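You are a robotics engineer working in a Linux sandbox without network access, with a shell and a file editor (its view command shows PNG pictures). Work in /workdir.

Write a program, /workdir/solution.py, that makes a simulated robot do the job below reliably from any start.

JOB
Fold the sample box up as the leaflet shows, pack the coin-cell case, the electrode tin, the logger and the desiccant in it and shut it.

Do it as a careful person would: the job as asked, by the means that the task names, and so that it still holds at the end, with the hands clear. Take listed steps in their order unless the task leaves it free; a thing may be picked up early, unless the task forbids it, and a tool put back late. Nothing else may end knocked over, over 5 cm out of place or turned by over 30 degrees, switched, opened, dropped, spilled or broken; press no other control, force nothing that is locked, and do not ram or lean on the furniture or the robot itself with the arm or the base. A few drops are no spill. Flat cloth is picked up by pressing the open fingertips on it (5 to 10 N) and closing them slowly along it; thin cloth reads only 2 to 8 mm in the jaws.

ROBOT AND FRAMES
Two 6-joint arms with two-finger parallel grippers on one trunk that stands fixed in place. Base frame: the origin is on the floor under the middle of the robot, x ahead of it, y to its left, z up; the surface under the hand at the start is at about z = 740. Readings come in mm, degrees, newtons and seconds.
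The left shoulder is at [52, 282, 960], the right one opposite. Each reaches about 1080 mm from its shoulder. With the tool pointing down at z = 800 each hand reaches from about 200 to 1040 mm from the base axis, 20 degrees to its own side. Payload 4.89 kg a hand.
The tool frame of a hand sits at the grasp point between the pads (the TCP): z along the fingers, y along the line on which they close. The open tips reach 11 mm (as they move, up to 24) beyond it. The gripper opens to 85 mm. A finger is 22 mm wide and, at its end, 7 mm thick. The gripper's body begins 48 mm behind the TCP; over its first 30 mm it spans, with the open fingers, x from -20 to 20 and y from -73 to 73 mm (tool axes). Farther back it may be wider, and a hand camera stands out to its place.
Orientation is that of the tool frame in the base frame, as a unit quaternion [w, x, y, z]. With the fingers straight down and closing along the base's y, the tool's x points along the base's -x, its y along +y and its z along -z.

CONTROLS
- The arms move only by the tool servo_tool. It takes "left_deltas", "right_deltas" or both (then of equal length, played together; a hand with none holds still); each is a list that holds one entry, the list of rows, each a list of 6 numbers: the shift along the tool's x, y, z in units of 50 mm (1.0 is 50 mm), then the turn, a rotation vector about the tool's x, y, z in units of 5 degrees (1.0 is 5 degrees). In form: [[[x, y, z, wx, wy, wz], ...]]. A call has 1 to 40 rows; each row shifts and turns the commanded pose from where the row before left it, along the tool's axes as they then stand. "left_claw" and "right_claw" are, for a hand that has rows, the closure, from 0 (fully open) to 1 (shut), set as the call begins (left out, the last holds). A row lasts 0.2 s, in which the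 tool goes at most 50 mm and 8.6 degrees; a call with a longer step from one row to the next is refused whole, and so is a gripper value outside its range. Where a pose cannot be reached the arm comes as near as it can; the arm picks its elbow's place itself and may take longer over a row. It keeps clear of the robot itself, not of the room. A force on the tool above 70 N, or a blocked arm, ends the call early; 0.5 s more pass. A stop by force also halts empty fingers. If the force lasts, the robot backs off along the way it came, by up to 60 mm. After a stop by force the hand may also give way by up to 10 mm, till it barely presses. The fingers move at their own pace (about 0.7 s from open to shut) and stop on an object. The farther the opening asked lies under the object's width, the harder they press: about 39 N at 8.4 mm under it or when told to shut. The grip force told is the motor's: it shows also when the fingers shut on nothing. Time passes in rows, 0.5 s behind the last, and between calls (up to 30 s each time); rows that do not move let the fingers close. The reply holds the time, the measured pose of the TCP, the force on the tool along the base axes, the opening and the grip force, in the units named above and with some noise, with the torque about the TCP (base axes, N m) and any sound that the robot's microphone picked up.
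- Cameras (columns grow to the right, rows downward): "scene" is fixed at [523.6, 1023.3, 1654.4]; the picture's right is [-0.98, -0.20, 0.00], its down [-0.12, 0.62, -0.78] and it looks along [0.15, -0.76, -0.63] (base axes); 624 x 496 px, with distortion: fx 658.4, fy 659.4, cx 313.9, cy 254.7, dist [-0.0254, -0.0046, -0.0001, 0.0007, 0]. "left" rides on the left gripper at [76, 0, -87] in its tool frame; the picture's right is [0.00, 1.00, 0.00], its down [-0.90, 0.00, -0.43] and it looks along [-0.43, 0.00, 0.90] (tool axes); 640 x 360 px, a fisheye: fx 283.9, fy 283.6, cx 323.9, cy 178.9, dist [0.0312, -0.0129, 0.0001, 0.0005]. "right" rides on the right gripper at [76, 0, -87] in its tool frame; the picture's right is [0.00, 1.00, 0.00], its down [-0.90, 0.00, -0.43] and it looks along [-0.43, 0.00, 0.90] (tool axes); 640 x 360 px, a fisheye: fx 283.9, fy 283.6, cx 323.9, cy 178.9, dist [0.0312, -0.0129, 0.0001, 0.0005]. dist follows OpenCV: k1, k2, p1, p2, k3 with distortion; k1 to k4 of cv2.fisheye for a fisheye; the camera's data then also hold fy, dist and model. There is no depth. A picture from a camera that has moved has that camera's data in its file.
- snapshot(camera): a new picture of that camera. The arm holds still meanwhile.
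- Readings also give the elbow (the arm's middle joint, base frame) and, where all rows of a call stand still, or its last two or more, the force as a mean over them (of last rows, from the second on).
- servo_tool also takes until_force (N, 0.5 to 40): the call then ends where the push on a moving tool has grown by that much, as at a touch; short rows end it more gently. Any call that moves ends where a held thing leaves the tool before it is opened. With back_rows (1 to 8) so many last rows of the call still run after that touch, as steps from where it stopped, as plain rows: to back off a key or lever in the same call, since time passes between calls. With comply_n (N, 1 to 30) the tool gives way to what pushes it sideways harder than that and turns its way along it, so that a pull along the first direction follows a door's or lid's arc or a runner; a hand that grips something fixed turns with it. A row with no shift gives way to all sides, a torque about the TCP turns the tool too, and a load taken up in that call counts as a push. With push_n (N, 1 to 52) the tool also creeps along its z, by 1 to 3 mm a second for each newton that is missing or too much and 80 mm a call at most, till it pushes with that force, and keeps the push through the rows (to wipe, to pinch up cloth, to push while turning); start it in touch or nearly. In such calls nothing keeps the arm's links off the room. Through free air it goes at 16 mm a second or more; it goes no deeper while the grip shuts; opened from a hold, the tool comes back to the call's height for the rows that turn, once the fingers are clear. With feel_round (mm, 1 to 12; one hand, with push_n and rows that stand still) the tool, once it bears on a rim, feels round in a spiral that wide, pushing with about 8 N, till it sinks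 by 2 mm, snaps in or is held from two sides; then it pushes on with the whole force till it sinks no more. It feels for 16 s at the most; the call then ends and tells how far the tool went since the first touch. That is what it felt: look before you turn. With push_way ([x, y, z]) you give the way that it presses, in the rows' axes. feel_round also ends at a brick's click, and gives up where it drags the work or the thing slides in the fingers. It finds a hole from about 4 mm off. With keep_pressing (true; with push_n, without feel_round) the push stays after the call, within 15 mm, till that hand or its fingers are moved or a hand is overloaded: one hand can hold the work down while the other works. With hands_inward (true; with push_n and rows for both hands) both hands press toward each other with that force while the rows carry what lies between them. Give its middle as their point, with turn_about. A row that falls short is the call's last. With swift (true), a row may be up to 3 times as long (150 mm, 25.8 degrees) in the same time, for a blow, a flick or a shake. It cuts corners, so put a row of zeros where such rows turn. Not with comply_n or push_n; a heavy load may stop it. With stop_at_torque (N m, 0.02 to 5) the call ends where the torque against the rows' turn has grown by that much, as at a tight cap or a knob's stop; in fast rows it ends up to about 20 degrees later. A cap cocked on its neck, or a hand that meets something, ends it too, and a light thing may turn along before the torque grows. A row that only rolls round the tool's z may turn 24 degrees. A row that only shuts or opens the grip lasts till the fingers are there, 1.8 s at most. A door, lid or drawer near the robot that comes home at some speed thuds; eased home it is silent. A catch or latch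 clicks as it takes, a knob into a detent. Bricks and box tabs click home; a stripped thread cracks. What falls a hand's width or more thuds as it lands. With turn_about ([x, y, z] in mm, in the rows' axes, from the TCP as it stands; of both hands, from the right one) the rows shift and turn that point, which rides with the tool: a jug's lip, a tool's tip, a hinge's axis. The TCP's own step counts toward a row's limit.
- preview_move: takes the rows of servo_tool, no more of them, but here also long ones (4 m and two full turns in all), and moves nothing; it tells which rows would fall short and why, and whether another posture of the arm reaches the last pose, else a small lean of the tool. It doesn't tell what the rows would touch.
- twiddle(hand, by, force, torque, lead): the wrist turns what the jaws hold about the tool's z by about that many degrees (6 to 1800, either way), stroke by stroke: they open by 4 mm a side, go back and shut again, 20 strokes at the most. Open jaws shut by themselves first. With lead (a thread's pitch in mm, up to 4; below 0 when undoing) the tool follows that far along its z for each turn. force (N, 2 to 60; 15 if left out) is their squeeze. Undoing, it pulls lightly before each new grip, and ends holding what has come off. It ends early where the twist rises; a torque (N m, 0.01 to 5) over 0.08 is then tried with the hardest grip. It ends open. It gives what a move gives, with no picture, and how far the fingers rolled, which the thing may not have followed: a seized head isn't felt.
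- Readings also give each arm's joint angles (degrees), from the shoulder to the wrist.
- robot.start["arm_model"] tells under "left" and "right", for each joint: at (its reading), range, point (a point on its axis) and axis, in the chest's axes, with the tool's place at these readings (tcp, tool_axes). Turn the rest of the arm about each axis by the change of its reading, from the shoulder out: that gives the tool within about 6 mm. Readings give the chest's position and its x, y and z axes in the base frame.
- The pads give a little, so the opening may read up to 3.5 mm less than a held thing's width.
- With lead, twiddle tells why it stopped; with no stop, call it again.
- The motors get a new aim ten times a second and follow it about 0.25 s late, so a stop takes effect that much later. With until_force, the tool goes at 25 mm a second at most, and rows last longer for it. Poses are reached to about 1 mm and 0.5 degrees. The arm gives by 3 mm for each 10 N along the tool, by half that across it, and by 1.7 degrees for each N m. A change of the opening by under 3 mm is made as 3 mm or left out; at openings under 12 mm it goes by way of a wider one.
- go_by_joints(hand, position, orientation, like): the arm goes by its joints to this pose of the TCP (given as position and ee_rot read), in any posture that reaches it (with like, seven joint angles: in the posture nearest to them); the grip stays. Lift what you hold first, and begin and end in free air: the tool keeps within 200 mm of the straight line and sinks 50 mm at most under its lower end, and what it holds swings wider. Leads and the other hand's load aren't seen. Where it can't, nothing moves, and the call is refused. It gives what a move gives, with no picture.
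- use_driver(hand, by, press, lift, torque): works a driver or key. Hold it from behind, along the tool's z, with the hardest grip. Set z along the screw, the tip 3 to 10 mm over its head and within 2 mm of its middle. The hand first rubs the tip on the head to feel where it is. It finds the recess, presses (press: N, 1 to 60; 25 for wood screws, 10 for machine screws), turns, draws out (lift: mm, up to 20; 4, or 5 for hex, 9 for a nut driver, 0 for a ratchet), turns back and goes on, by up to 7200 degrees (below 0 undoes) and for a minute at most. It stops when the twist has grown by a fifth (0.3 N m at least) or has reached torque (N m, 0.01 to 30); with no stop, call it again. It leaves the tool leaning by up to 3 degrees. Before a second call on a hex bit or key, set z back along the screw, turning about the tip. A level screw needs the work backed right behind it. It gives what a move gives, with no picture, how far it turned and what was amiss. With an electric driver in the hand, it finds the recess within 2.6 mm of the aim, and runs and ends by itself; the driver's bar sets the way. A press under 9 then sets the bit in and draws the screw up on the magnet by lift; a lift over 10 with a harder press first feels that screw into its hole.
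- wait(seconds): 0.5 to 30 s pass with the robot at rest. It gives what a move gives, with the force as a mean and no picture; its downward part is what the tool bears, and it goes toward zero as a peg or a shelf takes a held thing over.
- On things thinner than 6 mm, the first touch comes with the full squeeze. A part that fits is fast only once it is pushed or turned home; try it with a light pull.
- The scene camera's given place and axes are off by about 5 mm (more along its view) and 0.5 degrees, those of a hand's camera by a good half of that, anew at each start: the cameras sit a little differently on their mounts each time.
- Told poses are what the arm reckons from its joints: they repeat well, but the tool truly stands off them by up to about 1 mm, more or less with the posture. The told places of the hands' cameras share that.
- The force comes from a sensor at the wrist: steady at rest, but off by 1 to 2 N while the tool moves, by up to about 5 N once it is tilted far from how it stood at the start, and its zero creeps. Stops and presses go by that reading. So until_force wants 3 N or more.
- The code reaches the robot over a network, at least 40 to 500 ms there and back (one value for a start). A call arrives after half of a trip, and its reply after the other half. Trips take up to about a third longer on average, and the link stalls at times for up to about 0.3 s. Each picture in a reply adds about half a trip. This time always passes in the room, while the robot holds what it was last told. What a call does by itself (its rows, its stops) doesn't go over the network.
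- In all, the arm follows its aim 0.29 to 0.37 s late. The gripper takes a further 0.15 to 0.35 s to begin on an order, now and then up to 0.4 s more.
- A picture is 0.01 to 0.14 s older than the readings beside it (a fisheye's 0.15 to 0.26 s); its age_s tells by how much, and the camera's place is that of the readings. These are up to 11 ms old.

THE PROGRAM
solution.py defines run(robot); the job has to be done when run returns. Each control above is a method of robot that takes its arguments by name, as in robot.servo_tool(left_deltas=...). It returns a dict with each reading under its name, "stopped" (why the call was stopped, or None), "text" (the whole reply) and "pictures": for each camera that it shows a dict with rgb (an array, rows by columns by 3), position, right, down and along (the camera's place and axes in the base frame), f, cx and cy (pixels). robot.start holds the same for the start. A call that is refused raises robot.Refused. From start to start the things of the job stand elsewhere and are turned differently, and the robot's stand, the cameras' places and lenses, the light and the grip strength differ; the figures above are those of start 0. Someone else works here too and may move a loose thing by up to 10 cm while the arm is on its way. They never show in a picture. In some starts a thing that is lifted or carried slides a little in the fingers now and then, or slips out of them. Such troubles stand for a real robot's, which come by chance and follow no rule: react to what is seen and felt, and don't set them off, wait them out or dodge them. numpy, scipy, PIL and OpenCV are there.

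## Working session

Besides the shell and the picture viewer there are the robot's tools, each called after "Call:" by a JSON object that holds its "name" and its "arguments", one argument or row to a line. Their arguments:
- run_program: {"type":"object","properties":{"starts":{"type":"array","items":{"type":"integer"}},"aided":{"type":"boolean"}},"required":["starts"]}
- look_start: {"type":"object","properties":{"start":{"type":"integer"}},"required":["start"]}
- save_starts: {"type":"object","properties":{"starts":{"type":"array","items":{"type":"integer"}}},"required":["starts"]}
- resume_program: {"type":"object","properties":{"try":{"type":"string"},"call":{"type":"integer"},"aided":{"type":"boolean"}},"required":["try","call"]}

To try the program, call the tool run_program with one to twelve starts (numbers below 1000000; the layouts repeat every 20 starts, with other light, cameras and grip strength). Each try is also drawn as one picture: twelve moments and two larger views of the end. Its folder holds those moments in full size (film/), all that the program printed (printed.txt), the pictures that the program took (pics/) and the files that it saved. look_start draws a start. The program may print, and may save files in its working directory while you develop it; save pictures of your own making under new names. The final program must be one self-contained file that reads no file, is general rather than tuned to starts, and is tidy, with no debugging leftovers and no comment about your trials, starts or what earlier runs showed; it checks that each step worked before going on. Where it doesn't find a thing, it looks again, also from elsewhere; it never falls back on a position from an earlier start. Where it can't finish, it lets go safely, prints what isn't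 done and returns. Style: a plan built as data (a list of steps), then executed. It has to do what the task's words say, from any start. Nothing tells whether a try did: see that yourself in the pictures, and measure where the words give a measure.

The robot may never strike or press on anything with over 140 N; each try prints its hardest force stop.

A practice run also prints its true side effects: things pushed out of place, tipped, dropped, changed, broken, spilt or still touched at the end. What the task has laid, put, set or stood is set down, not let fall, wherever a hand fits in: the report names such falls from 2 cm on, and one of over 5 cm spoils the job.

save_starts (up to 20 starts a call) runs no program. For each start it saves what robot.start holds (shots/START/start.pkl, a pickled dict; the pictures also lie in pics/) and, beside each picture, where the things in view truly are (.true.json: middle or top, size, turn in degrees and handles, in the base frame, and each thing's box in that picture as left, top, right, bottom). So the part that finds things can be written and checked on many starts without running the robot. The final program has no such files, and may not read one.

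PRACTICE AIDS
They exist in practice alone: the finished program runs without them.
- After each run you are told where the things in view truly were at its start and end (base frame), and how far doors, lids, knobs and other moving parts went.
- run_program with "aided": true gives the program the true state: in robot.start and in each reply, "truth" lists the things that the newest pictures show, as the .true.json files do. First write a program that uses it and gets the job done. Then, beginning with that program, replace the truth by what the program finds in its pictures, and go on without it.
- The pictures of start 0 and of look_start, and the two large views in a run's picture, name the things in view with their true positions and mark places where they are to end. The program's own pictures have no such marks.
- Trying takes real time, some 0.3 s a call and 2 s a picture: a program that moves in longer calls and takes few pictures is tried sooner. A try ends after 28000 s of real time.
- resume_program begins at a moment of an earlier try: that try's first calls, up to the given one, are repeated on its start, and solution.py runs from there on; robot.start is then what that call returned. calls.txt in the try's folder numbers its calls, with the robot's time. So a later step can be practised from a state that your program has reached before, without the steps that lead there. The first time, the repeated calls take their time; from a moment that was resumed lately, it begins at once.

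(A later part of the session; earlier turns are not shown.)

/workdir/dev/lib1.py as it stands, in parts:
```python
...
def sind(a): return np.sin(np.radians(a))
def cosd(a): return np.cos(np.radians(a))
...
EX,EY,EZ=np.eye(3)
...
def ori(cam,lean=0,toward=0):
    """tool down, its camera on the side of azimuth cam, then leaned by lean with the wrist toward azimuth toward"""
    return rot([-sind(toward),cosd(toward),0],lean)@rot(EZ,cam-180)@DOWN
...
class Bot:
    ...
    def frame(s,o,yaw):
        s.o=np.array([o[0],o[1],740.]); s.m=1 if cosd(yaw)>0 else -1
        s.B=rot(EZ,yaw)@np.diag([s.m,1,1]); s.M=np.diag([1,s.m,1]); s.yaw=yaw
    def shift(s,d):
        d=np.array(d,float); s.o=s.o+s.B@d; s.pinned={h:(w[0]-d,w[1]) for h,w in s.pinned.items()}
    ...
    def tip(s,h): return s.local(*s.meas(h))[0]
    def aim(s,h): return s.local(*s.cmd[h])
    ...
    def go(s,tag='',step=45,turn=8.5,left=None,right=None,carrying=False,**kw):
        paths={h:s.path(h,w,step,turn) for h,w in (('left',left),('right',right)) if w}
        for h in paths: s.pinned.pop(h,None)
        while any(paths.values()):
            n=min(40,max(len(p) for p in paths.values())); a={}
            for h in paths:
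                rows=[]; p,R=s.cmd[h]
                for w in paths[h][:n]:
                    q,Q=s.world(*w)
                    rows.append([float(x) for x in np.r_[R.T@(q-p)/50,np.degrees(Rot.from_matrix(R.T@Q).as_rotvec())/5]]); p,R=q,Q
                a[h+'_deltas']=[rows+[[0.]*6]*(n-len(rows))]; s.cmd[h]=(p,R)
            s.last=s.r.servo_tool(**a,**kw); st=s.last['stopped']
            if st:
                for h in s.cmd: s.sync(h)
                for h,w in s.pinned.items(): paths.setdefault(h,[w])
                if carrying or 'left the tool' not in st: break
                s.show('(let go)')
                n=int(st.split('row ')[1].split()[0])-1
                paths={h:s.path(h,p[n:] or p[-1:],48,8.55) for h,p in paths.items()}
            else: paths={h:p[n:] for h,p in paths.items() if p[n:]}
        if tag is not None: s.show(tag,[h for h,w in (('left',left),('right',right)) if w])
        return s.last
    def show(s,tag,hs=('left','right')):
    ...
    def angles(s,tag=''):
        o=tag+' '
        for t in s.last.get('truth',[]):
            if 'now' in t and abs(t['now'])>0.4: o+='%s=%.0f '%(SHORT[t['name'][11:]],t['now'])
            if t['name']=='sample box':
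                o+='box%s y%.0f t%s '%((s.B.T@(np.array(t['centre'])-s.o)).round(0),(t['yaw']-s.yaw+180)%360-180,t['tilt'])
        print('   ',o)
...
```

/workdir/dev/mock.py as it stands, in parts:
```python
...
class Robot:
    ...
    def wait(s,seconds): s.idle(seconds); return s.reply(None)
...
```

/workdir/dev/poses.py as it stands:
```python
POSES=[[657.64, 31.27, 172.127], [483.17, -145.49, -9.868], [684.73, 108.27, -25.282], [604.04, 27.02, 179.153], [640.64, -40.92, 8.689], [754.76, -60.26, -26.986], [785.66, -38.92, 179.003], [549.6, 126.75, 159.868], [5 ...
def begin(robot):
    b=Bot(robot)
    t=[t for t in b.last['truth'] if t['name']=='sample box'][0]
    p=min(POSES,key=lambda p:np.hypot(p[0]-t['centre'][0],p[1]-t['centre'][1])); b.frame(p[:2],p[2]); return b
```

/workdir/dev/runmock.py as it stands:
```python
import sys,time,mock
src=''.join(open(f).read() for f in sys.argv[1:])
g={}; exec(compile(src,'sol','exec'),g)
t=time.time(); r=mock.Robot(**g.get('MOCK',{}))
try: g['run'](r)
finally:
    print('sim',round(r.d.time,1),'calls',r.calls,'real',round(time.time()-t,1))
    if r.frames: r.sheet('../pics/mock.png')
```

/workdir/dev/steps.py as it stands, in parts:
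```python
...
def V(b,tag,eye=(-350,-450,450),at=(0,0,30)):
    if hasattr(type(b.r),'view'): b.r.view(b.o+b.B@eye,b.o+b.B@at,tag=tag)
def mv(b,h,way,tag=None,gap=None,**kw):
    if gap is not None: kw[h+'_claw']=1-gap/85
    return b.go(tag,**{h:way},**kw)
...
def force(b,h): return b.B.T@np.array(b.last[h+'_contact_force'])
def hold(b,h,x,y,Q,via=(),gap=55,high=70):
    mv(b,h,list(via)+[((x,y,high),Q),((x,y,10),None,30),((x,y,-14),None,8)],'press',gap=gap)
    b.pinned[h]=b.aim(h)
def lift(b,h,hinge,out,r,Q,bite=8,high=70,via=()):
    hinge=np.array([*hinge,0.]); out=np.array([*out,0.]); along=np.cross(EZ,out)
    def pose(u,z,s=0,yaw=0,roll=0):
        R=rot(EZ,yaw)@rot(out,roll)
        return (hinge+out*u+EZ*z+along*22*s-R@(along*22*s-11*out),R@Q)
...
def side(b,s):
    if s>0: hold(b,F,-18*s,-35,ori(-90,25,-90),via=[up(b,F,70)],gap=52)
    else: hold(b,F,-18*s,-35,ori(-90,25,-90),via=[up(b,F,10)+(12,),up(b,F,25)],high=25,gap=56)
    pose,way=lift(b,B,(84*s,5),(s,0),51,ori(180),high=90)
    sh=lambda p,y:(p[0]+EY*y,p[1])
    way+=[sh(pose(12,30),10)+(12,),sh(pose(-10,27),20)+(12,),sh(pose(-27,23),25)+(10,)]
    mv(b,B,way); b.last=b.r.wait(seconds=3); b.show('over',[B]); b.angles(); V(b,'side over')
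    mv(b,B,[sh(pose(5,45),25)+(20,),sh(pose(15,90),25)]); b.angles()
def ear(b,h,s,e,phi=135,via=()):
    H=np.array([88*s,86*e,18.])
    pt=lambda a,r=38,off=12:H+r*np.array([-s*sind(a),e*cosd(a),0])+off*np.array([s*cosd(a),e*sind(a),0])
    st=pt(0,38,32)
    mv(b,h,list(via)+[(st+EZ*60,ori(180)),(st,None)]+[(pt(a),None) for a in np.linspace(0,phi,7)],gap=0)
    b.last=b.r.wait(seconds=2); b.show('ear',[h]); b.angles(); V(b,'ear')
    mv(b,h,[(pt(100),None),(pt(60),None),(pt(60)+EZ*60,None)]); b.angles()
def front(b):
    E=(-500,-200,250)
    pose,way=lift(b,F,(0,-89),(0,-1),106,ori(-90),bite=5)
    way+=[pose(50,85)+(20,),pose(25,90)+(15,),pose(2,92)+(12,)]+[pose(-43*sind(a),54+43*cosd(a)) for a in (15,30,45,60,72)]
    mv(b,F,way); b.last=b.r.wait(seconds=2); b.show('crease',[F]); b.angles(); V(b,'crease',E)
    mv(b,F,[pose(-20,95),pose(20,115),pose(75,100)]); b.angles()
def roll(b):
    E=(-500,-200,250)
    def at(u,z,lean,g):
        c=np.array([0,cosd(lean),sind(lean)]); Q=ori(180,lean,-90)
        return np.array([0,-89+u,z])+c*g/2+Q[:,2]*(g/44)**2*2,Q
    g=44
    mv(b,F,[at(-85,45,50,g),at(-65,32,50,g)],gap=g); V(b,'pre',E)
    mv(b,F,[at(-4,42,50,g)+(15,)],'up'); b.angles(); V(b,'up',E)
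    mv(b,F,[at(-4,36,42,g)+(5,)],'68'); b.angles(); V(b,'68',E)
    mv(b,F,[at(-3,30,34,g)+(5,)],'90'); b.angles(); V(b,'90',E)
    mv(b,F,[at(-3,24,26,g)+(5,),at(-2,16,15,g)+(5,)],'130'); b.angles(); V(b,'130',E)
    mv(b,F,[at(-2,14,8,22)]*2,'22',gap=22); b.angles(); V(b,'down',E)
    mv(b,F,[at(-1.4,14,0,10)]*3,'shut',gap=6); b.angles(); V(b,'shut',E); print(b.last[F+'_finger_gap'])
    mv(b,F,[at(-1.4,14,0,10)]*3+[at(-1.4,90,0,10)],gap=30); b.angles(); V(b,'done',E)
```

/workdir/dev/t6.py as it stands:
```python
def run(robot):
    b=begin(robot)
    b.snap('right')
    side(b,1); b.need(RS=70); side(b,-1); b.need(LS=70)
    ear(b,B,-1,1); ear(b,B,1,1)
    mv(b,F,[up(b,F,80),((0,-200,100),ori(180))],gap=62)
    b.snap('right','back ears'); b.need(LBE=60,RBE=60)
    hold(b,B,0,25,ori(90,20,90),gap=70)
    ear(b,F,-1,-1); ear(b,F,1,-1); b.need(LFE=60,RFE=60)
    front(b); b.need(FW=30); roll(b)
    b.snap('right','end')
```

```bash
cd /workdir/dev; python3 - <<'E'
s=open('steps.py').read()
s=s.replace("at(-4,42,50,g)","at(-10,42,50,g)").replace("at(-4,36,42,g)","at(-10,35,42,g)").replace("at(-3,30,34,g)","at(-8,29,34,g)").replace("at(-3,24,26,g)","at(-5,24,26,g)").replace("(15,30,45,60,72)","(15,30,45,60,72,80)")
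open('steps.py','w').write(s)
E
python3 runmock.py lib1.py steps.py poses.py t6.py | tail -19|cut -c1-110; cat lib1.py steps.py poses.py t6.py > ../solution.py
```

```text
crease |r [  0.  -58.2  63.3] e[ 0.  -0.5  1.8] a0.0 F[ 2.5 -2.3  4.7]  
     box[1. 1. 1.] y0 t0 RS=85 LS=85 RBE=78 LBE=78 RFE=99 LFE=100 FW=91 WT=67 IW=9 
     box[1. 1. 1.] y0 t0 RS=79 LS=79 RBE=78 LBE=78 RFE=78 LFE=80 FW=49 WT=34 BW=0 LID=-0 
up |r [  0.  -84.1  58.2] F[-1.5 -1.6  2.6]  
     box[1. 2. 1.] y0 t0 RS=80 LS=79 RBE=78 LBE=78 RFE=88 LFE=88 FW=84 WT=47 IW=3 
68 |r [ -0.  -81.6  50.7] e[-0.  -0.3  2.5] a0.0 F[ 2.9 -1.2  6.3]  
     box[1. 2. 1.] y0 t0 RS=82 LS=82 RBE=78 LBE=78 RFE=91 LFE=91 FW=83 WT=63 IW=7 
90 |r [  0.1 -77.8  42.3] e[ 0.1 -0.2  2.7] a0.0 F[ 0.2 -0.5  7.3]  
     box[1. 2. 1.] y0 t0 RS=87 LS=87 RBE=78 LBE=78 RFE=93 LFE=96 FW=86 WT=82 IW=8 
130 |r [  0.  -68.8  21.7] e[0.  0.4 1.9] a0.0 F[0.2 1.1 5.2]  
     box[1. 2. 1.] y0 t0 RS=90 LS=90 RBE=78 LBE=78 RFE=90 LFE=90 FW=90 WT=99 IW=26 
22 |r [  0.  -78.3  16.2] e[0.  1.7 1.2] a0.0 F[0.1 4.5 3.6]  
     box[1. 2. 1.] y0 t0 RS=90 LS=90 RBE=78 LBE=78 RFE=90 LFE=90 FW=89 WT=97 IW=63 
shut |r [  0.2 -84.3  14.4] F[2.6 2.4 1.2]   sound: click
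     box[1. 2. 1.] y0 t0 RS=89 LS=89 RBE=78 LBE=78 RFE=90 LFE=90 FW=90 WT=90 IW=90 
8.677873752006311
     box[1. 2. 1.] y0 t0 RS=89 LS=89 RBE=78 LBE=78 RFE=90 LFE=90 FW=90 WT=90 IW=90 
    end box[1. 2. 1.] y0 t0 RS=89 LS=89 RBE=78 LBE=78 RFE=90 LFE=90 FW=90 WT=90 IW=90 BW=0 LID=-0 
sim 95.4 calls 40 real 21.5
```

Call:
{"name": "run_program", "arguments": {
  "starts": [12],
  "aided": true
}}

```text
start 12: the program ran to its end; ended at 110 s after 40 calls; force stops 0; side effects: sample box is still touched; picture: runs/018_start12/film.png
truly, at the start (base frame, mm): sample box middle [535.0, -12.0, 741.0], turned -1.0 degrees; coin-cell case middle [697.0, -307.0, 748.0], turned 79.0 degrees; sample box inside top [535.0, -10.0, 743.0], turned -1.0 degrees; electrode tin middle [610.0, -288.0, 749.0], turned 47.0 degrees; logger middle [853.0, 273.0, 748.0], turned 90.0 degrees; desiccant middle [751.0, 183.0, 748.0], turned 65.0 degrees; sample box right front ear middle [644.0, -128.0, 741.0], turned to -0.0 degrees (shut 90.0, open 0.0); sample box right lid wing middle [637.0, 215.0, 741.0], turned to 0.0 degrees (shut 90.0, open 0.0); sample box inner wall middle [534.0, -184.0, 741.0], turned to -0.0 degrees (shut 90.0, open 0.0); sample box lid middle [537.0, 213.0, 741.0], turned to 0.0 degrees (shut 90.0, open 0.0); sample box right back ear middle [646.0, 102.0, 741.0], turned to 0.0 degrees (shut 90.0, open 0.0); sample box wall top middle [534.0, -155.0, 741.0], turned to -0.0 degrees (shut 90.0, open 0.0); sample box back wall middle [536.0, 103.0, 741.0], turned to -0.0 degrees (shut 90.0, open 0.0); sample box lid flap middle [538.0, 318.0, 741.0], turned to 0.0 degrees (shut 90.0, open 0.0); sample box front wall middle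 [534.0, -126.0, 741.0], turned to -0.0 degrees (shut 90.0, open 0.0); sample box left lid wing middle [438.0, 217.0, 741.0], turned to 0.0 degrees (shut 90.0, open 0.0)
truly, at the end (base frame, mm): sample box middle [541.0, -12.0, 741.0], turned -1.0 degrees; coin-cell case middle [697.0, -307.0, 748.0], turned 79.0 degrees; sample box inside top [541.0, -10.0, 743.0], turned -1.0 degrees; electrode tin middle [610.0, -288.0, 749.0], turned 47.0 degrees; logger middle [853.0, 273.0, 748.0], turned 90.0 degrees; desiccant middle [751.0, 183.0, 748.0], turned 65.0 degrees; sample box inner wall middle [538.0, -122.0, 811.0], turned to 36.7 degrees (shut 90.0, open 0.0); sample box wall top middle [538.0, -133.0, 785.0], turned to 28.0 degrees (shut 90.0, open 0.0); sample box left back ear middle [481.0, 80.0, 772.0], turned to 80.5 degrees (shut 90.0, open 0.0); sample box back wall middle [544.0, 103.0, 742.0], turned to 0.3 degrees (shut 90.0, open 0.0); sample box right back ear middle [606.0, 81.0, 772.0], turned to 73.5 degrees (shut 90.0, open 0.0); sample box left side middle [452.0, -9.0, 767.0], turned to 77.6 degrees (shut 90.0, open 0.0); sample box front wall middle [539.0, -117.0, 762.0], turned to 51.9 degrees (shut 90.0, open 0.0); sample box right side middle [630.0, -14.0, 767.0], turned to 78.2 degrees (shut 90.0, open 0.0); sample box left front ear middle [477.0, -102.0, 773.0], turned to 77.9 degrees (shut 90.0, open 0.0); sample box right front ear middle [600.0, -105.0, 772.0], turned to 78.4 degrees (shut 90.0, open 0.0)
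truly, parts that move: sample box right front ear turns from 90 (shut) to 0 (open) degrees: -0 at the start, -6.9 to 136.8 on the way, 78.4 at the end; sample box right lid wing turns from 90 (shut) to 0 (open) degrees: 0 at the start, 0 to 0 on the way, 0 at the end; sample box inner wall turns from 90 (shut) to 0 (open) degrees: -0 at the start, -0 to 69.7 on the way, 36.7 at the end; sample box lid turns from 90 (shut) to 0 (open) degrees: 0 at the start, 0 to 0 on the way, -0 at the end; sample box right back ear turns from 90 (shut) to 0 (open) degrees: 0 at the start, -6.9 to 132.6 on the way, 73.5 at the end; sample box wall top turns from 90 (shut) to 0 (open) degrees: -0 at the start, -0 to 53.7 on the way, 28 at the end; sample box back wall turns from 90 (shut) to 0 (open) degrees: -0 at the start, -0 to 0.3 on the way, 0.3 at the end; sample box lid flap turns from 90 (shut) to 0 (open) degrees: 0 at the start, 0 to 0 on the way, 0 at the end

ear |l [-51.9  68.   16.8] F[0.3 1.  0.6] 
     box[ 5. -0.  1.] y-1 t0 LBE=145 FW=0 LS=76 RS=78 RFE=-1 LFE=-1 RBE=-1 
     box[ 5. -0.  1.] y-1 t0 LBE=81 FW=0 RS=78 RFE=-1 LS=74 LFE=-1 
ear |l [52.8 67.9 17.6] F[-0.1  0.4  0.2] 
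     box[ 5. -0.  1.] y-1 t0 RBE=133 FW=0 RS=78 RFE=-1 LBE=81 LS=74 LFE=-1 
     box[ 5. -0.  1.] y-1 t0 RBE=74 FW=0 RS=76 RFE=-1 LS=74 LFE=-1 LBE=81 
    back ears box[ 4. -0.  1.] y-1 t0 RBE=74 LBE=81 RS=76 RFE=-1 
press |l [ 1.5 24.3 -1.8] e[ 1.5 -0.7 12.2] a0.5 F[-5.1 -0.  31.3] 
ear |r [-52.7 -68.3  18.5] F[ 1.2 -1.4 -0.1] 
     box[ 4. -0.  1.] y-1 t0 LFE=139 LS=77 LBE=81 RBE=74 RS=76 RFE=-1 
     box[ 4. -0.  1.] y-1 t0 LFE=78 LBE=81 RBE=74 LS=75 RS=76 RFE=-1 
ear |r [ 53.6 -67.9  18.2] F[-0.5 -1.4 -0.4] 
     box[ 4. -0.  1.] y-1 t0 RFE=137 RS=78 LBE=81 RBE=74 LS=75 LFE=78 
     box[ 4. -0.  1.] y-1 t0 RFE=76 LBE=80 RBE=74 LS=75 RS=76 LFE=78 
bite |r [   2.7 -208.7   -0.2] e[ 1.7 -5.8  2.8] a0.9 F[  1.3 -17.5   9.7] 
   edge 0.8
crease |r [  1.  -56.4  64.3] e[1.  1.3 2.8] a0.5 F[-1.1 -2.2  6.6] 
     box[4. 1. 1.] y-1 t0 IW=19 WT=54 FW=95 LBE=80 LFE=117 RFE=117 RBE=74 LS=78 RS=78 
     box[4. 1. 1.] y-1 t0 IW=7 LBE=80 RBE=74 LS=78 WT=27 RS=78 FW=51 LFE=78 RFE=78 
up |r [  0.4 -83.5  57.5] F[-0.5 -1.4  0.7] 
     box[4. 1. 1.] y-1 t0 WT=31 IW=8 FW=92 LFE=99 RFE=98 LBE=80 RBE=74 LS=74 RS=75 
68 |r [  0.7 -81.1  49.8] e[0.7 0.2 1.6] a0.5 F[-1.3 -0.3  5.5] 
     box[4. 1. 1.] y-1 t0 WT=47 IW=13 FW=92 LFE=104 RFE=103 LBE=80 RBE=74 LS=77 RS=77 
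90 |r [  1.  -79.   45.9] e[ 1.  -1.4  6.3] a1.2 F[-3.7 -6.5 16.6] 
     box[4. 1. 1.] y-1 t0 WT=53 IW=20 FW=93 LFE=110 RFE=108 LBE=80 RBE=74 LS=80 RS=80 
130 |r [  2.1 -72.5  24. ] e[ 2.1 -3.3  4.2] a1.1 F[-0.2 -9.6 12. ] 
     box[4. 1. 1.] y-1 t0 IW=60 WT=40 FW=83 LFE=93 RFE=91 LBE=80 RBE=74 LS=82 RS=81 
22 |r [  1.4 -79.8  17.4] e[1.4 0.2 2.4] a0.2 F[-0.6 -0.   5.4] 
     box[4. 1. 1.] y-1 t0 FW=77 WT=43 IW=59 LFE=87 RFE=87 LBE=80 RBE=74 LS=82 RS=82 
shut |r [  1.7 -83.9  17. ] e[1.7 1.5 3.1] a0.6 F[1.7 2.7 6.7] 
     box[4. 1. 1.] y-1 t0 FW=79 WT=37 IW=70 LFE=88 RFE=88 LBE=80 RBE=74 LS=83 RS=83 
46.8
(let go) |l [ 2.  26.2 -0.4] e[-0.7  0.6  2.4] a0.0 F[-1.8  1.7  6.4] |r [  0.3 -85.1  89.4] F[-0.2 -0.2 -0.8] stopped in row 5 (right hand): the held thing left the tool; the commanded pose is now the measured one
     box[4. 1. 1.] y-1 t0 IW=37 WT=28 LBE=80 RBE=74 LS=78 FW=52 RS=78 LFE=78 RFE=78 
    end box[4. 1. 1.] y-1 t0 IW=37 WT=28 LBE=80 RBE=74 LS=78 FW=52 RS=78 LFE=78 RFE=78
```

```bash
cd /workdir/dev; head -12 ../runs/018_start12/printed.txt; cat ../runs/018_start12/calls.txt | head -7| tr '\n' ';'
cat > t7.py <<'E'
def run(robot):
    b=Bot(robot); b.frame([535.34,-11.9],-0.487); b.shift([-1,0,0]); b.angles()
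    Q=ori(180)
    P=lambda a,r=42:((84+r*cosd(a)+1.4*sind(a)+11,30,1.4+r*sind(a)-1.4*cosd(a)),Q)
    mv(b,B,[P(130)]*3,'shut',gap=0); b.angles()
    for a in (140,148,156,164,172):
        mv(b,B,[P(a)],str(a)); b.angles()
        if force(b,B)[2]>25: break
    b.last=b.r.wait(seconds=2); b.show('held',[B]); b.angles()
    mv(b,B,[P(120),((115,30,45),Q),((115,30,70),Q)]); b.angles()
    b.last=b.r.wait(seconds=2); b.angles()
E
cat lib1.py steps.py t7.py > ../solution.py
```

```text
press |r [-17.4 -34.7   3.6] e[ 0.6  0.3 17.6] a0.6 F[-6.5  0.1 45. ] 
bite |l [147.    7.2   0. ] e[7.1 1.2 3. ] a1.4 F[20.1  0.3  1.7] 
   edge -0.9
over |l [70.2 29.6 25.5] e[ 2.2 -0.4  2.5] a0.6 F[ 7.7 -2.4  2.2] 
     box[-0.  1.  1.] y0 t0 RS=138 RBE=-7 RFE=-7 
     box[1. 1. 1.] y0 t0 RS=78 RBE=-1 RFE=-1 
press |r [ 19.1 -34.7   2.5] e[ 1.1  0.3 16.5] a0.6 F[-5.8 -0.5 41.8] 
bite |l [-145.2    3.7   -3.7] e[-5.3 -0.3 -0.7] a0.9 F[-13.5   0.5   1.9] 
   edge -2.7
over |l [-70.6  29.4  22.6] e[-2.6 -0.6 -0.4] a0.6 F[-7.6 -1.7  3.7] 
     box[3. 1. 1.] y-1 t0 LS=136 RS=78 LBE=-4 RFE=-1 LFE=-4 RBE=-1 
     box[3. 1. 1.] y-1 t0 RS=78 LS=77 RFE=-1 LBE=-1 LFE=-1 RBE=-1 
1 0.1 s snapshot;2 5.3 s servo_tool;3 9.1 s servo_tool;4 12.7 s servo_tool;5 16.2 s wait;6 18.7 s servo_tool;7 22.0 s servo_tool;
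```

Call:
{"name": "resume_program", "arguments": {
  "try": "018_start12",
  "call": 4,
  "aided": true
}}

```text
start 12: the program ran to its end; ended at 27 s after 10 calls; force stops 0; side effects: sample box is still touched; picture: runs/019_start12/film.png
truly, at the start (base frame, mm): sample box middle [535.0, -12.0, 741.0], turned -1.0 degrees; coin-cell case middle [697.0, -307.0, 748.0], turned 79.0 degrees; sample box inside top [535.0, -10.0, 743.0], turned -1.0 degrees; electrode tin middle [610.0, -288.0, 749.0], turned 47.0 degrees; logger middle [853.0, 273.0, 748.0], turned 90.0 degrees; desiccant middle [751.0, 183.0, 748.0], turned 65.0 degrees; sample box right front ear middle [644.0, -128.0, 741.0], turned to -0.0 degrees (shut 90.0, open 0.0); sample box right lid wing middle [637.0, 215.0, 741.0], turned to 0.0 degrees (shut 90.0, open 0.0); sample box inner wall middle [534.0, -184.0, 741.0], turned to -0.0 degrees (shut 90.0, open 0.0); sample box lid middle [537.0, 213.0, 741.0], turned to 0.0 degrees (shut 90.0, open 0.0); sample box right back ear middle [646.0, 102.0, 741.0], turned to 0.0 degrees (shut 90.0, open 0.0); sample box wall top middle [534.0, -155.0, 741.0], turned to -0.0 degrees (shut 90.0, open 0.0); sample box back wall middle [536.0, 103.0, 741.0], turned to -0.0 degrees (shut 90.0, open 0.0); sample box lid flap middle [538.0, 318.0, 741.0], turned to 0.0 degrees (shut 90.0, open 0.0); sample box front wall middle [534.0, -126.0, 741.0], turned to -0.0 degrees (shut 90.0, open 0.0); sample box left lid wing middle [438.0, 217.0, 741.0], turned to 0.0 degrees (shut 90.0, open 0.0)
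truly, at the end (base frame, mm): sample box middle [535.0, -11.0, 741.0], turned 0.0 degrees; coin-cell case middle [697.0, -307.0, 748.0], turned 79.0 degrees; sample box inside top [535.0, -10.0, 743.0], turned 0.0 degrees; electrode tin middle [610.0, -288.0, 749.0], turned 47.0 degrees; logger middle [853.0, 273.0, 748.0], turned 90.0 degrees; desiccant middle [751.0, 183.0, 748.0], turned 65.0 degrees; sample box front wall middle [535.0, -126.0, 742.0], turned to 0.0 degrees (shut 90.0, open 0.0); sample box right side middle [617.0, -11.0, 767.0], turned to 92.5 degrees (shut 90.0, open 0.0); sample box wall top middle [535.0, -155.0, 742.0], turned to -0.0 degrees (shut 90.0, open 0.0); sample box right back ear middle [636.0, 96.0, 768.0], turned to -41.1 degrees (shut 90.0, open 0.0); sample box left side middle [425.0, -11.0, 742.0], turned to 0.1 degrees (shut 90.0, open 0.0); sample box left front ear middle [425.0, -126.0, 742.0], turned to 0.0 degrees (shut 90.0, open 0.0); sample box inner wall middle [535.0, -183.0, 742.0], turned to -0.0 degrees (shut 90.0, open 0.0); sample box right front ear middle [637.0, -119.0, 768.0], turned to -41.1 degrees (shut 90.0, open 0.0); sample box back wall middle [535.0, 104.0, 742.0], turned to 0.1 degrees (shut 90.0, open 0.0); sample box left back ear middle [425.0, 103.0, 742.0], turned to 0.1 degrees (shut 90.0, open 0.0)
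truly, parts that move: sample box right front ear turns from 90 (shut) to 0 (open) degrees: -0 at the start, -78 to -0 on the way, -41.1 at the end; sample box right lid wing turns from 90 (shut) to 0 (open) degrees: 0 at the start, 0 to 0 on the way, 0 at the end; sample box inner wall turns from 90 (shut) to 0 (open) degrees: -0 at the start, -0 to -0 on the way, -0 at the end; sample box lid turns from 90 (shut) to 0 (open) degrees: 0 at the start, 0 to 0 on the way, 0 at the end; sample box right back ear turns from 90 (shut) to 0 (open) degrees: 0 at the start, -78 to 0 on the way, -41.1 at the end; sample box wall top turns from 90 (shut) to 0 (open) degrees: -0 at the start, -0 to -0 on the way, -0 at the end; sample box back wall turns from 90 (shut) to 0 (open) degrees: -0 at the start, -0 to 0.1 on the way, 0.1 at the end; sample box lid flap turns from 90 (shut) to 0 (open) degrees: 0 at the start, 0 to 0 on the way, 0 at the end
     box[-0.  1.  1.] y0 t0 RS=137 RBE=-4 RFE=-4 
shut |l [69.5 29.6 33.9] F[ 2.9 -0.9  1.6] 
     box[-0.  1.  1.] y0 t0 RS=131 RBE=-1 RFE=-1 
140 |l [65.7 29.9 30.4] e[ 2.  -0.1  0.9] a0.2 F[ 7.1 -0.2  4.7] 
     box[1. 1. 1.] y0 t0 RS=137 RBE=-5 RFE=-5 
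148 |l [63.6 29.8 27.7] e[ 3.5 -0.2  2.9] a0.2 F[6.9 0.5 8.8] 
     box[1. 1. 1.] y0 t0 RS=142 RBE=-14 RFE=-14 
156 |l [61.4 29.5 25.2] e[ 4.2 -0.5  5.4] a0.1 F[ 9.4  0.7 12.4] 
     box[1. 1. 1.] y0 t0 RS=147 RBE=-26 RFE=-26 
164 |l [59.3 29.6 21.7] e[ 4.3 -0.4  7.4] a0.1 F[ 8.6  1.4 16.3] 
     box[-0.  1.  1.] y0 t0 RS=153 RBE=-47 RFE=-47 
172 |l [56.7 29.6 16.1] e[ 3.1 -0.4  7.5] a0.4 F[ 5.1  2.8 18.5] 
     box[-0.  1.  1.] y0 t0 RS=161 RBE=-76 RFE=-76 
held |l [56.7 29.5 15.9] e[ 3.1 -0.5  7.3] a0.4 F[ 5.1  2.3 18.4] 
     box[1. 1. 1.] y0 t0 RS=161 RBE=-78 RFE=-78 
(let go) |l [115.5  28.5  61.5] F[-0.4 -0.8  0.4] |r [-16.8 -35.1   4.6] e[-0.7 -0.9  2.2] a0.0 F[-1.9 -2.3  5.9] stopped in row 3 (left hand): the held thing left the tool; the commanded pose is now the measured one
     box[1. 1. 1.] y0 t0 RS=92 RBE=-41 RFE=-41 
     box[1. 1. 1.] y0 t0 RS=92 RBE=-41 RFE=-41
```

```bash
cd /workdir/dev; python3 - <<'E'
s=open('lib1.py').read()
s=s.replace("        while any(paths.values()):","""        for h,w in s.pinned.items():
            if np.linalg.norm(w[0]-s.aim(h)[0])>0.1: paths[h]=[w]
        while any(paths.values()):""")
open('lib1.py','w').write(s)
s=open('steps.py').read()
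s=s.replace("gap=55,high=70):","gap=55,high=70,brace=(0,0)):")
s=s.replace("    b.pinned[h]=b.aim(h)\n","    t,Q=b.aim(h); b.pinned[h]=(t+np.r_[(force(b,h)[:2]+brace)/2.7,0],Q)\n")
s=s.replace("gap=52)","gap=52,brace=(8*s,0))").replace("gap=56)","gap=56,brace=(8*s,0))")
a=s.index("    sh=lambda p,y"); e=s.index("def ear(b")
s=s[:a]+'''    Q=ori(180)
    P=lambda a,r=42:((s*(84+r*cosd(a)+1.4*sind(a)+11),30,1.4+r*sind(a)-1.4*cosd(a)),Q)
    mv(b,B,way+[(pose(12,32)[0]+EY*10,Q,12),P(115,38)+(12,)])
    mv(b,B,[P(130),P(140),P(152),P(164)]+[P(164)]*8,'over',gap=0); b.angles(); V(b,'side over')
    mv(b,B,[P(125),((115*s,30,50),Q),((120*s,30,90),Q)],gap=12); b.angles()
'''+s[e:]
s=s.replace("H=np.array([88*s,86*e,18.])","H=np.array([85*s,86*e,18.])").replace("st=pt(0,38,32)","st=pt(0,36,42)")
s=s.replace("    b.last=b.r.wait(seconds=2); b.show('ear',[h]);","    b.show('ear',[h]);").replace("np.linspace(0,phi,7)],gap=0)","np.linspace(0,phi,7)]+[(pt(phi),None)]*6,gap=0)")
s=s.replace("def ear(b,h,s,e,phi=135","def ear(b,h,s,e,phi=140")
open('steps.py','w').write(s)
E
cat lib1.py steps.py poses.py t6.py > ../solution.py; python3 runmock.py lib1.py steps.py poses.py t6.py | cut -c1-150 | head -14
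```

```text
press |r [-18.  -34.8   3.8] e[-0.   0.2 17.8] a0.0 F[-0.   0.6 47.9]  
bite |l [147.2   6.1  -0.7] e[7.4 0.1 2.3] a0.0 F[20.   0.2  4.6]  
   edge -0.6
over |l [57.3 30.  19.4] e[2.3 0.  5.1] a0.0 F[ 5.7 -0.3 14. ]  
     box[ 0. -0.  1.] y0 t0 RS=156 LS=1 RBE=-20 RFE=-20 LFE=0 
     box[ 0. -0.  1.] y0 t0 RS=87 LS=1 LFE=1 
press |r [ 18.  -34.8   3.1] e[ 0.   0.2 17.1] a0.0 F[-0.  -0.  46.2]  
bite |l [-147.     3.9   -0.7] e[-7.1 -0.1  2.3] a0.0 F[-19.1  -0.2   0.2]  
   edge -0.9
over |l [-56.7  30.1  19.6] e[-1.6  0.1  5.3] a0.0 F[-4.4  0.2 14.2]  
     box[ 0. -0.  1.] y-0 t0 RS=87 LS=156 LBE=-21 LFE=-20 
     box[ 0. -0.  1.] y0 t0 RS=87 LS=87 
ear |l [-51.   64.9  18.1] F[0.9 1.  0.1]  r:pad>box:26 l:back>left back ear:35
     box[ 0. -0.  1.] y0 t0 RS=87 LS=82 LBE=142 
```

Call:
{"name": "run_program", "arguments": {
  "starts": [12],
  "aided": true
}}

```text
start 12: the program crashed; ended at 64 s after 22 calls; force stops 1, the hardest at 70 N; side effects: sample box is still touched; picture: runs/020_start12/film.png
truly, at the start (base frame, mm): sample box middle [535.0, -12.0, 741.0], turned -1.0 degrees; coin-cell case middle [697.0, -307.0, 748.0], turned 79.0 degrees; sample box inside top [535.0, -10.0, 743.0], turned -1.0 degrees; electrode tin middle [610.0, -288.0, 749.0], turned 47.0 degrees; logger middle [853.0, 273.0, 748.0], turned 90.0 degrees; desiccant middle [751.0, 183.0, 748.0], turned 65.0 degrees; sample box right front ear middle [644.0, -128.0, 741.0], turned to -0.0 degrees (shut 90.0, open 0.0); sample box right lid wing middle [637.0, 215.0, 741.0], turned to 0.0 degrees (shut 90.0, open 0.0); sample box inner wall middle [534.0, -184.0, 741.0], turned to -0.0 degrees (shut 90.0, open 0.0); sample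 box lid middle [537.0, 213.0, 741.0], turned to 0.0 degrees (shut 90.0, open 0.0); sample box right back ear middle [646.0, 102.0, 741.0], turned to 0.0 degrees (shut 90.0, open 0.0); sample box wall top middle [534.0, -155.0, 741.0], turned to -0.0 degrees (shut 90.0, open 0.0); sample box back wall middle [536.0, 103.0, 741.0], turned to -0.0 degrees (shut 90.0, open 0.0); sample box lid flap middle [538.0, 318.0, 741.0], turned to 0.0 degrees (shut 90.0, open 0.0); sample box front wall middle [534.0, -126.0, 741.0], turned to -0.0 degrees (shut 90.0, open 0.0); sample box left lid wing middle [438.0, 217.0, 741.0], turned to 0.0 degrees (shut 90.0, open 0.0)
truly, at the end (base frame, mm): sample box middle [544.0, -6.0, 741.0], turned 0.0 degrees; coin-cell case middle [697.0, -307.0, 748.0], turned 79.0 degrees; sample box inside top [544.0, -4.0, 743.0], turned 0.0 degrees; electrode tin middle [610.0, -288.0, 749.0], turned 47.0 degrees; logger middle [853.0, 273.0, 748.0], turned 90.0 degrees; desiccant middle [751.0, 183.0, 748.0], turned 65.0 degrees; sample box left back ear middle [485.0, 85.0, 770.0], turned to 78.4 degrees (shut 90.0, open 0.0); sample box left side middle [457.0, -6.0, 767.0], turned to 83.4 degrees (shut 90.0, open 0.0); sample box back wall middle [544.0, 109.0, 741.0], turned to 0.1 degrees (shut 90.0, open 0.0); sample box right front ear middle [643.0, -121.0, 763.0], turned to -9.9 degrees (shut 90.0, open 0.0); sample box right back ear middle [613.0, 88.0, 776.0], turned to 73.1 degrees (shut 90.0, open 0.0); sample box right side middle [638.0, -6.0, 765.0], turned to 66.1 degrees (shut 90.0, open 0.0); sample box front wall middle [544.0, -121.0, 742.0], turned to 0.1 degrees (shut 90.0, open 0.0); sample box wall top middle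 [544.0, -150.0, 742.0], turned to 0.2 degrees (shut 90.0, open 0.0); sample box inner wall middle [544.0, -178.0, 742.0], turned to 0.1 degrees (shut 90.0, open 0.0); sample box left front ear middle [474.0, -115.0, 769.0], turned to 36.2 degrees (shut 90.0, open 0.0)
truly, parts that move: sample box right front ear turns from 90 (shut) to 0 (open) degrees: -0 at the start, -68.1 to -0 on the way, -9.9 at the end; sample box right lid wing turns from 90 (shut) to 0 (open) degrees: 0 at the start, 0 to 0.1 on the way, 0.1 at the end; sample box inner wall turns from 90 (shut) to 0 (open) degrees: -0 at the start, -0 to 0.1 on the way, 0.1 at the end; sample box lid turns from 90 (shut) to 0 (open) degrees: 0 at the start, 0 to 0 on the way, -0 at the end; sample box right back ear turns from 90 (shut) to 0 (open) degrees: 0 at the start, -68.1 to 137.8 on the way, 73.1 at the end; sample box wall top turns from 90 (shut) to 0 (open) degrees: -0 at the start, -0 to 0.2 on the way, 0.2 at the end; sample box back wall turns from 90 (shut) to 0 (open) degrees: -0 at the start, -0 to 0.2 on the way, 0.1 at the end; sample box lid flap turns from 90 (shut) to 0 (open) degrees: 0 at the start, 0 to 0 on the way, 0 at the end
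press |r [-17.4 -34.7   3.6] e[ 0.6  0.3 17.6] a0.6 F[-6.5  0.1 45. ] 
bite |l [147.2   7.3   0. ] e[7.3 1.2 3. ] a1.4 F[20.7  0.6  1.7] 
   edge -0.7
over |l [57.1 29.9 18.2] e[ 2.1 -0.1  3.9] a0.6 F[6.2 0.3 9.7] 
     box[0. 1. 1.] y0 t0 RS=158 RBE=-68 RFE=-68 
     box[0. 1. 1.] y0 t0 RS=82 RBE=-31 RFE=-31 
press |r [ 19.4 -35.1   2.9] e[ 1.4 -0.1 16.9] a0.4 F[-7.1  0.8 39.5] 
bite |l [-146.5    3.7   -3.4] e[-6.6 -0.2 -0.4] a1.2 F[-19.8   0.1   5.7] 
   edge -1.4
over |l [-56.6  27.9  17. ] e[-1.6 -2.1  2.7] a0.6 F[-5.9 -6.1  9.9] 
     box[2. 1. 1.] y-1 t0 LS=158 LBE=-69 RS=82 LFE=-69 RFE=-31 RBE=-31 
     box[2. 1. 1.] y-1 t0 RS=82 LS=83 RFE=-31 LBE=-32 LFE=-32 RBE=-31 
ear |l [-50.9  64.9  17.1] F[ 0.1 -0.1  0.2] 
     box[3. 1. 1.] y-2 t0 LBE=147 LS=81 RS=82 RFE=-31 LFE=-32 RBE=-31 
     box[3. 1. 1.] y-2 t0 LBE=79 RS=82 RFE=-31 LS=81 LFE=-32 
ear |l [51.2 64.4 17.4] F[-0.4 -0.   0.8] 
     box[ 2. -0.  1.] y-1 t0 RBE=138 RS=83 RFE=-31 LBE=79 LS=81 LFE=-32 
     box[ 2. -0.  1.] y-1 t0 RBE=73 RS=81 RFE=-31 LS=81 LFE=-32 LBE=79 
    back ears box[ 1. -0.  1.] y-1 t0 RBE=73 LBE=79 RS=81 RFE=-31 
press |l [ 1.2 24.7 -1.9] e[ 1.2 -0.3 12.1] a0.3 F[-3.4  2.  31.4] 
ear |r [-127.3 -121.6   42.5] F[ 0.  -0.5  0.9] stopped in row 7 (right hand): the force on the tool passed its limit at 70 N (the readings are from after the stop); the commanded pose is now the measured one stops so far: 1, the hardest at 70 N
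     box[ 1. -0.  1.] y-1 t0 LFE=-31 LBE=79 RBE=73 LS=81 RS=81 RFE=-31 
     box[9. 6. 1.] y0 t0 LFE=36 LBE=78 LS=83 RBE=73 RS=81 RFE=-30 
ear |r [ 51.1 -64.4  19. ] F[ 0.1 -0.1 -1.1]  stops so far: 1, the hardest at 70 N
     box[8. 6. 1.] y0 t0 RFE=-10 LBE=78 LS=83 RS=66 RBE=73 LFE=36 
     box[8. 6. 1.] y0 t0 LBE=78 LS=83 RFE=-10 RBE=73 RS=66 LFE=36 
Traceback (most recent call last):
  File "solution.py", line 179, in run
    ear(b,F,-1,-1); ear(b,F,1,-1); b.need(LFE=60,RFE=60)
                                   ~~~~~~^^^^^^^^^^^^^^^
  File "solution.py", line 99, in need
    for k,v in lim.items(): assert d.get(k,999)>v,(k,d.get(k))
                                   ^^^^^^^^^^^^^^
AssertionError: ('LFE', 36.2)
```

```bash
cd /workdir/dev; cat > t7.py <<'E'
def run(robot):
    b=Bot(robot); b.frame([535.34,-11.9],-0.487); b.shift([-1,0,0]); b.angles()
    Q=ori(180); t0=b.aim(B)[0]-[2,0,0]
    for w in (0,2,8,20):
        if w:
            mv(b,B,[((100,30,30),Q),(t0,Q,15)]); b.last=b.r.wait(seconds=w); b.show('held %d'%w,[B]); b.angles()
        mv(b,B,[((125,30,30),Q)],gap=34+(w>0)*4+(w>2)*4+(w>8)*4); b.angles('%.1f'%b.last['time'])
    b.last=b.r.wait(seconds=4); b.angles()
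E
cat lib1.py steps.py t7.py > ../solution.py
```

```text
(no output)
```

Call:
{"name": "resume_program", "arguments": {
  "try": "018_start12",
  "call": 4,
  "aided": true
}}

```text
start 12: the program ran to its end; ended at 61 s after 11 calls; force stops 0; side effects: sample box is still touched; picture: runs/021_start12/film.png
truly, at the start (base frame, mm): sample box middle [535.0, -12.0, 741.0], turned -1.0 degrees; coin-cell case middle [697.0, -307.0, 748.0], turned 79.0 degrees; sample box inside top [535.0, -10.0, 743.0], turned -1.0 degrees; electrode tin middle [610.0, -288.0, 749.0], turned 47.0 degrees; logger middle [853.0, 273.0, 748.0], turned 90.0 degrees; desiccant middle [751.0, 183.0, 748.0], turned 65.0 degrees; sample box right front ear middle [644.0, -128.0, 741.0], turned to -0.0 degrees (shut 90.0, open 0.0); sample box right lid wing middle [637.0, 215.0, 741.0], turned to 0.0 degrees (shut 90.0, open 0.0); sample box inner wall middle [534.0, -184.0, 741.0], turned to -0.0 degrees (shut 90.0, open 0.0); sample box lid middle [537.0, 213.0, 741.0], turned to 0.0 degrees (shut 90.0, open 0.0); sample box right back ear middle [646.0, 102.0, 741.0], turned to 0.0 degrees (shut 90.0, open 0.0); sample box wall top middle [534.0, -155.0, 741.0], turned to -0.0 degrees (shut 90.0, open 0.0); sample box back wall middle [536.0, 103.0, 741.0], turned to -0.0 degrees (shut 90.0, open 0.0); sample box lid flap middle [538.0, 318.0, 741.0], turned to 0.0 degrees (shut 90.0, open 0.0); sample box front wall middle [534.0, -126.0, 741.0], turned to -0.0 degrees (shut 90.0, open 0.0); sample box left lid wing middle [438.0, 217.0, 741.0], turned to 0.0 degrees (shut 90.0, open 0.0)
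truly, at the end (base frame, mm): sample box middle [535.0, -11.0, 741.0], turned 0.0 degrees; coin-cell case middle [697.0, -307.0, 748.0], turned 79.0 degrees; sample box inside top [535.0, -9.0, 743.0], turned 0.0 degrees; electrode tin middle [610.0, -288.0, 749.0], turned 47.0 degrees; logger middle [853.0, 273.0, 748.0], turned 90.0 degrees; desiccant middle [751.0, 183.0, 748.0], turned 65.0 degrees; sample box right side middle [622.0, -11.0, 767.0], turned to 82.4 degrees (shut 90.0, open 0.0); sample box front wall middle [535.0, -126.0, 742.0], turned to 0.1 degrees (shut 90.0, open 0.0); sample box right back ear middle [622.0, 103.0, 767.0], turned to -0.5 degrees (shut 90.0, open 0.0); sample box wall top middle [535.0, -155.0, 742.0], turned to -0.0 degrees (shut 90.0, open 0.0); sample box left side middle [425.0, -11.0, 742.0], turned to 0.1 degrees (shut 90.0, open 0.0); sample box left front ear middle [425.0, -126.0, 742.0], turned to 0.0 degrees (shut 90.0, open 0.0); sample box right front ear middle [622.0, -126.0, 767.0], turned to -0.4 degrees (shut 90.0, open 0.0); sample box inner wall middle [535.0, -183.0, 742.0], turned to -0.0 degrees (shut 90.0, open 0.0); sample box back wall middle [535.0, 104.0, 741.0], turned to 0.1 degrees (shut 90.0, open 0.0); sample box left back ear middle [425.0, 103.0, 742.0], turned to 0.1 degrees (shut 90.0, open 0.0)
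truly, parts that move: sample box right front ear turns from 90 (shut) to 0 (open) degrees: -0 at the start, -9.5 to -0 on the way, -0.4 at the end; sample box right lid wing turns from 90 (shut) to 0 (open) degrees: 0 at the start, 0 to 0 on the way, 0 at the end; sample box inner wall turns from 90 (shut) to 0 (open) degrees: -0 at the start, -0 to -0 on the way, -0 at the end; sample box lid turns from 90 (shut) to 0 (open) degrees: 0 at the start, 0 to 0 on the way, 0 at the end; sample box right back ear turns from 90 (shut) to 0 (open) degrees: 0 at the start, -9.5 to 0 on the way, -0.5 at the end; sample box wall top turns from 90 (shut) to 0 (open) degrees: -0 at the start, -0 to -0 on the way, -0 at the end; sample box back wall turns from 90 (shut) to 0 (open) degrees: -0 at the start, -0 to 0.1 on the way, 0.1 at the end; sample box lid flap turns from 90 (shut) to 0 (open) degrees: 0 at the start, 0 to 0 on the way, 0 at the end
     box[-0.  1.  1.] y0 t0 RS=137 RBE=-4 RFE=-4 
    15.4 box[1. 1. 1.] y0 t0 RS=69 RBE=-1 RFE=-1 
held 2 |l [69.6 30.4 25. ] e[ 3.8 -0.1  0.2] a0.2 F[8.8 0.3 3.2] 
     box[1. 1. 1.] y0 t0 RS=139 RBE=-10 RFE=-10 
    21.4 box[1. 1. 1.] y0 t0 RS=78 
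held 8 |l [68.8 30.4 25.2] e[ 3.  -0.1  0.4] a0.5 F[ 7.8 -1.   3.1] 
     box[1. 1. 1.] y0 t0 RS=139 RBE=-9 RFE=-9 
    32.7 box[1. 1. 1.] y0 t0 RS=82 
held 20 |l [69.3 30.6 24.9] e[3.5 0.1 0.1] a0.2 F[ 7.  -0.   3.6] 
     box[1. 1. 1.] y0 t0 RS=138 RBE=-8 RFE=-8 
    56.7 box[1. 1. 1.] y0 t0 RS=82 RBE=-0 
     box[1. 1. 1.] y0 t0 RS=82 RBE=-0
```

```bash
cd /workdir/dev; python3 - <<'E'
s=open('steps.py').read()
s=s.replace("""    mv(b,B,[P(130),P(140),P(152),P(164)]+[P(164)]*8,'over',gap=0); b.angles(); V(b,'side over')
""","""    mv(b,B,[P(130),P(140),P(147),P(152)],'over',gap=0); b.angles()
    t=b.tip(B); a=np.degrees(np.arctan2(t[2]-1.4,abs(t[0])-95))+2.3; print(a)
    mv(b,B,[P(152+np.clip(1.3*(149.5-a),-4,8))]*20,'over'); b.angles(); V(b,'side over')
""")
s=s.replace("st=pt(0,36,42)","st=pt(0,22,48)").replace("(st,None)]+","(st,None),(pt(0,36,40),None)]+").replace("[(pt(phi),None)]*6","[(pt(phi),None)]*8")
open('steps.py','w').write(s)
E
cat lib1.py steps.py poses.py t6.py > ../solution.py
```

```text
(no output)
```

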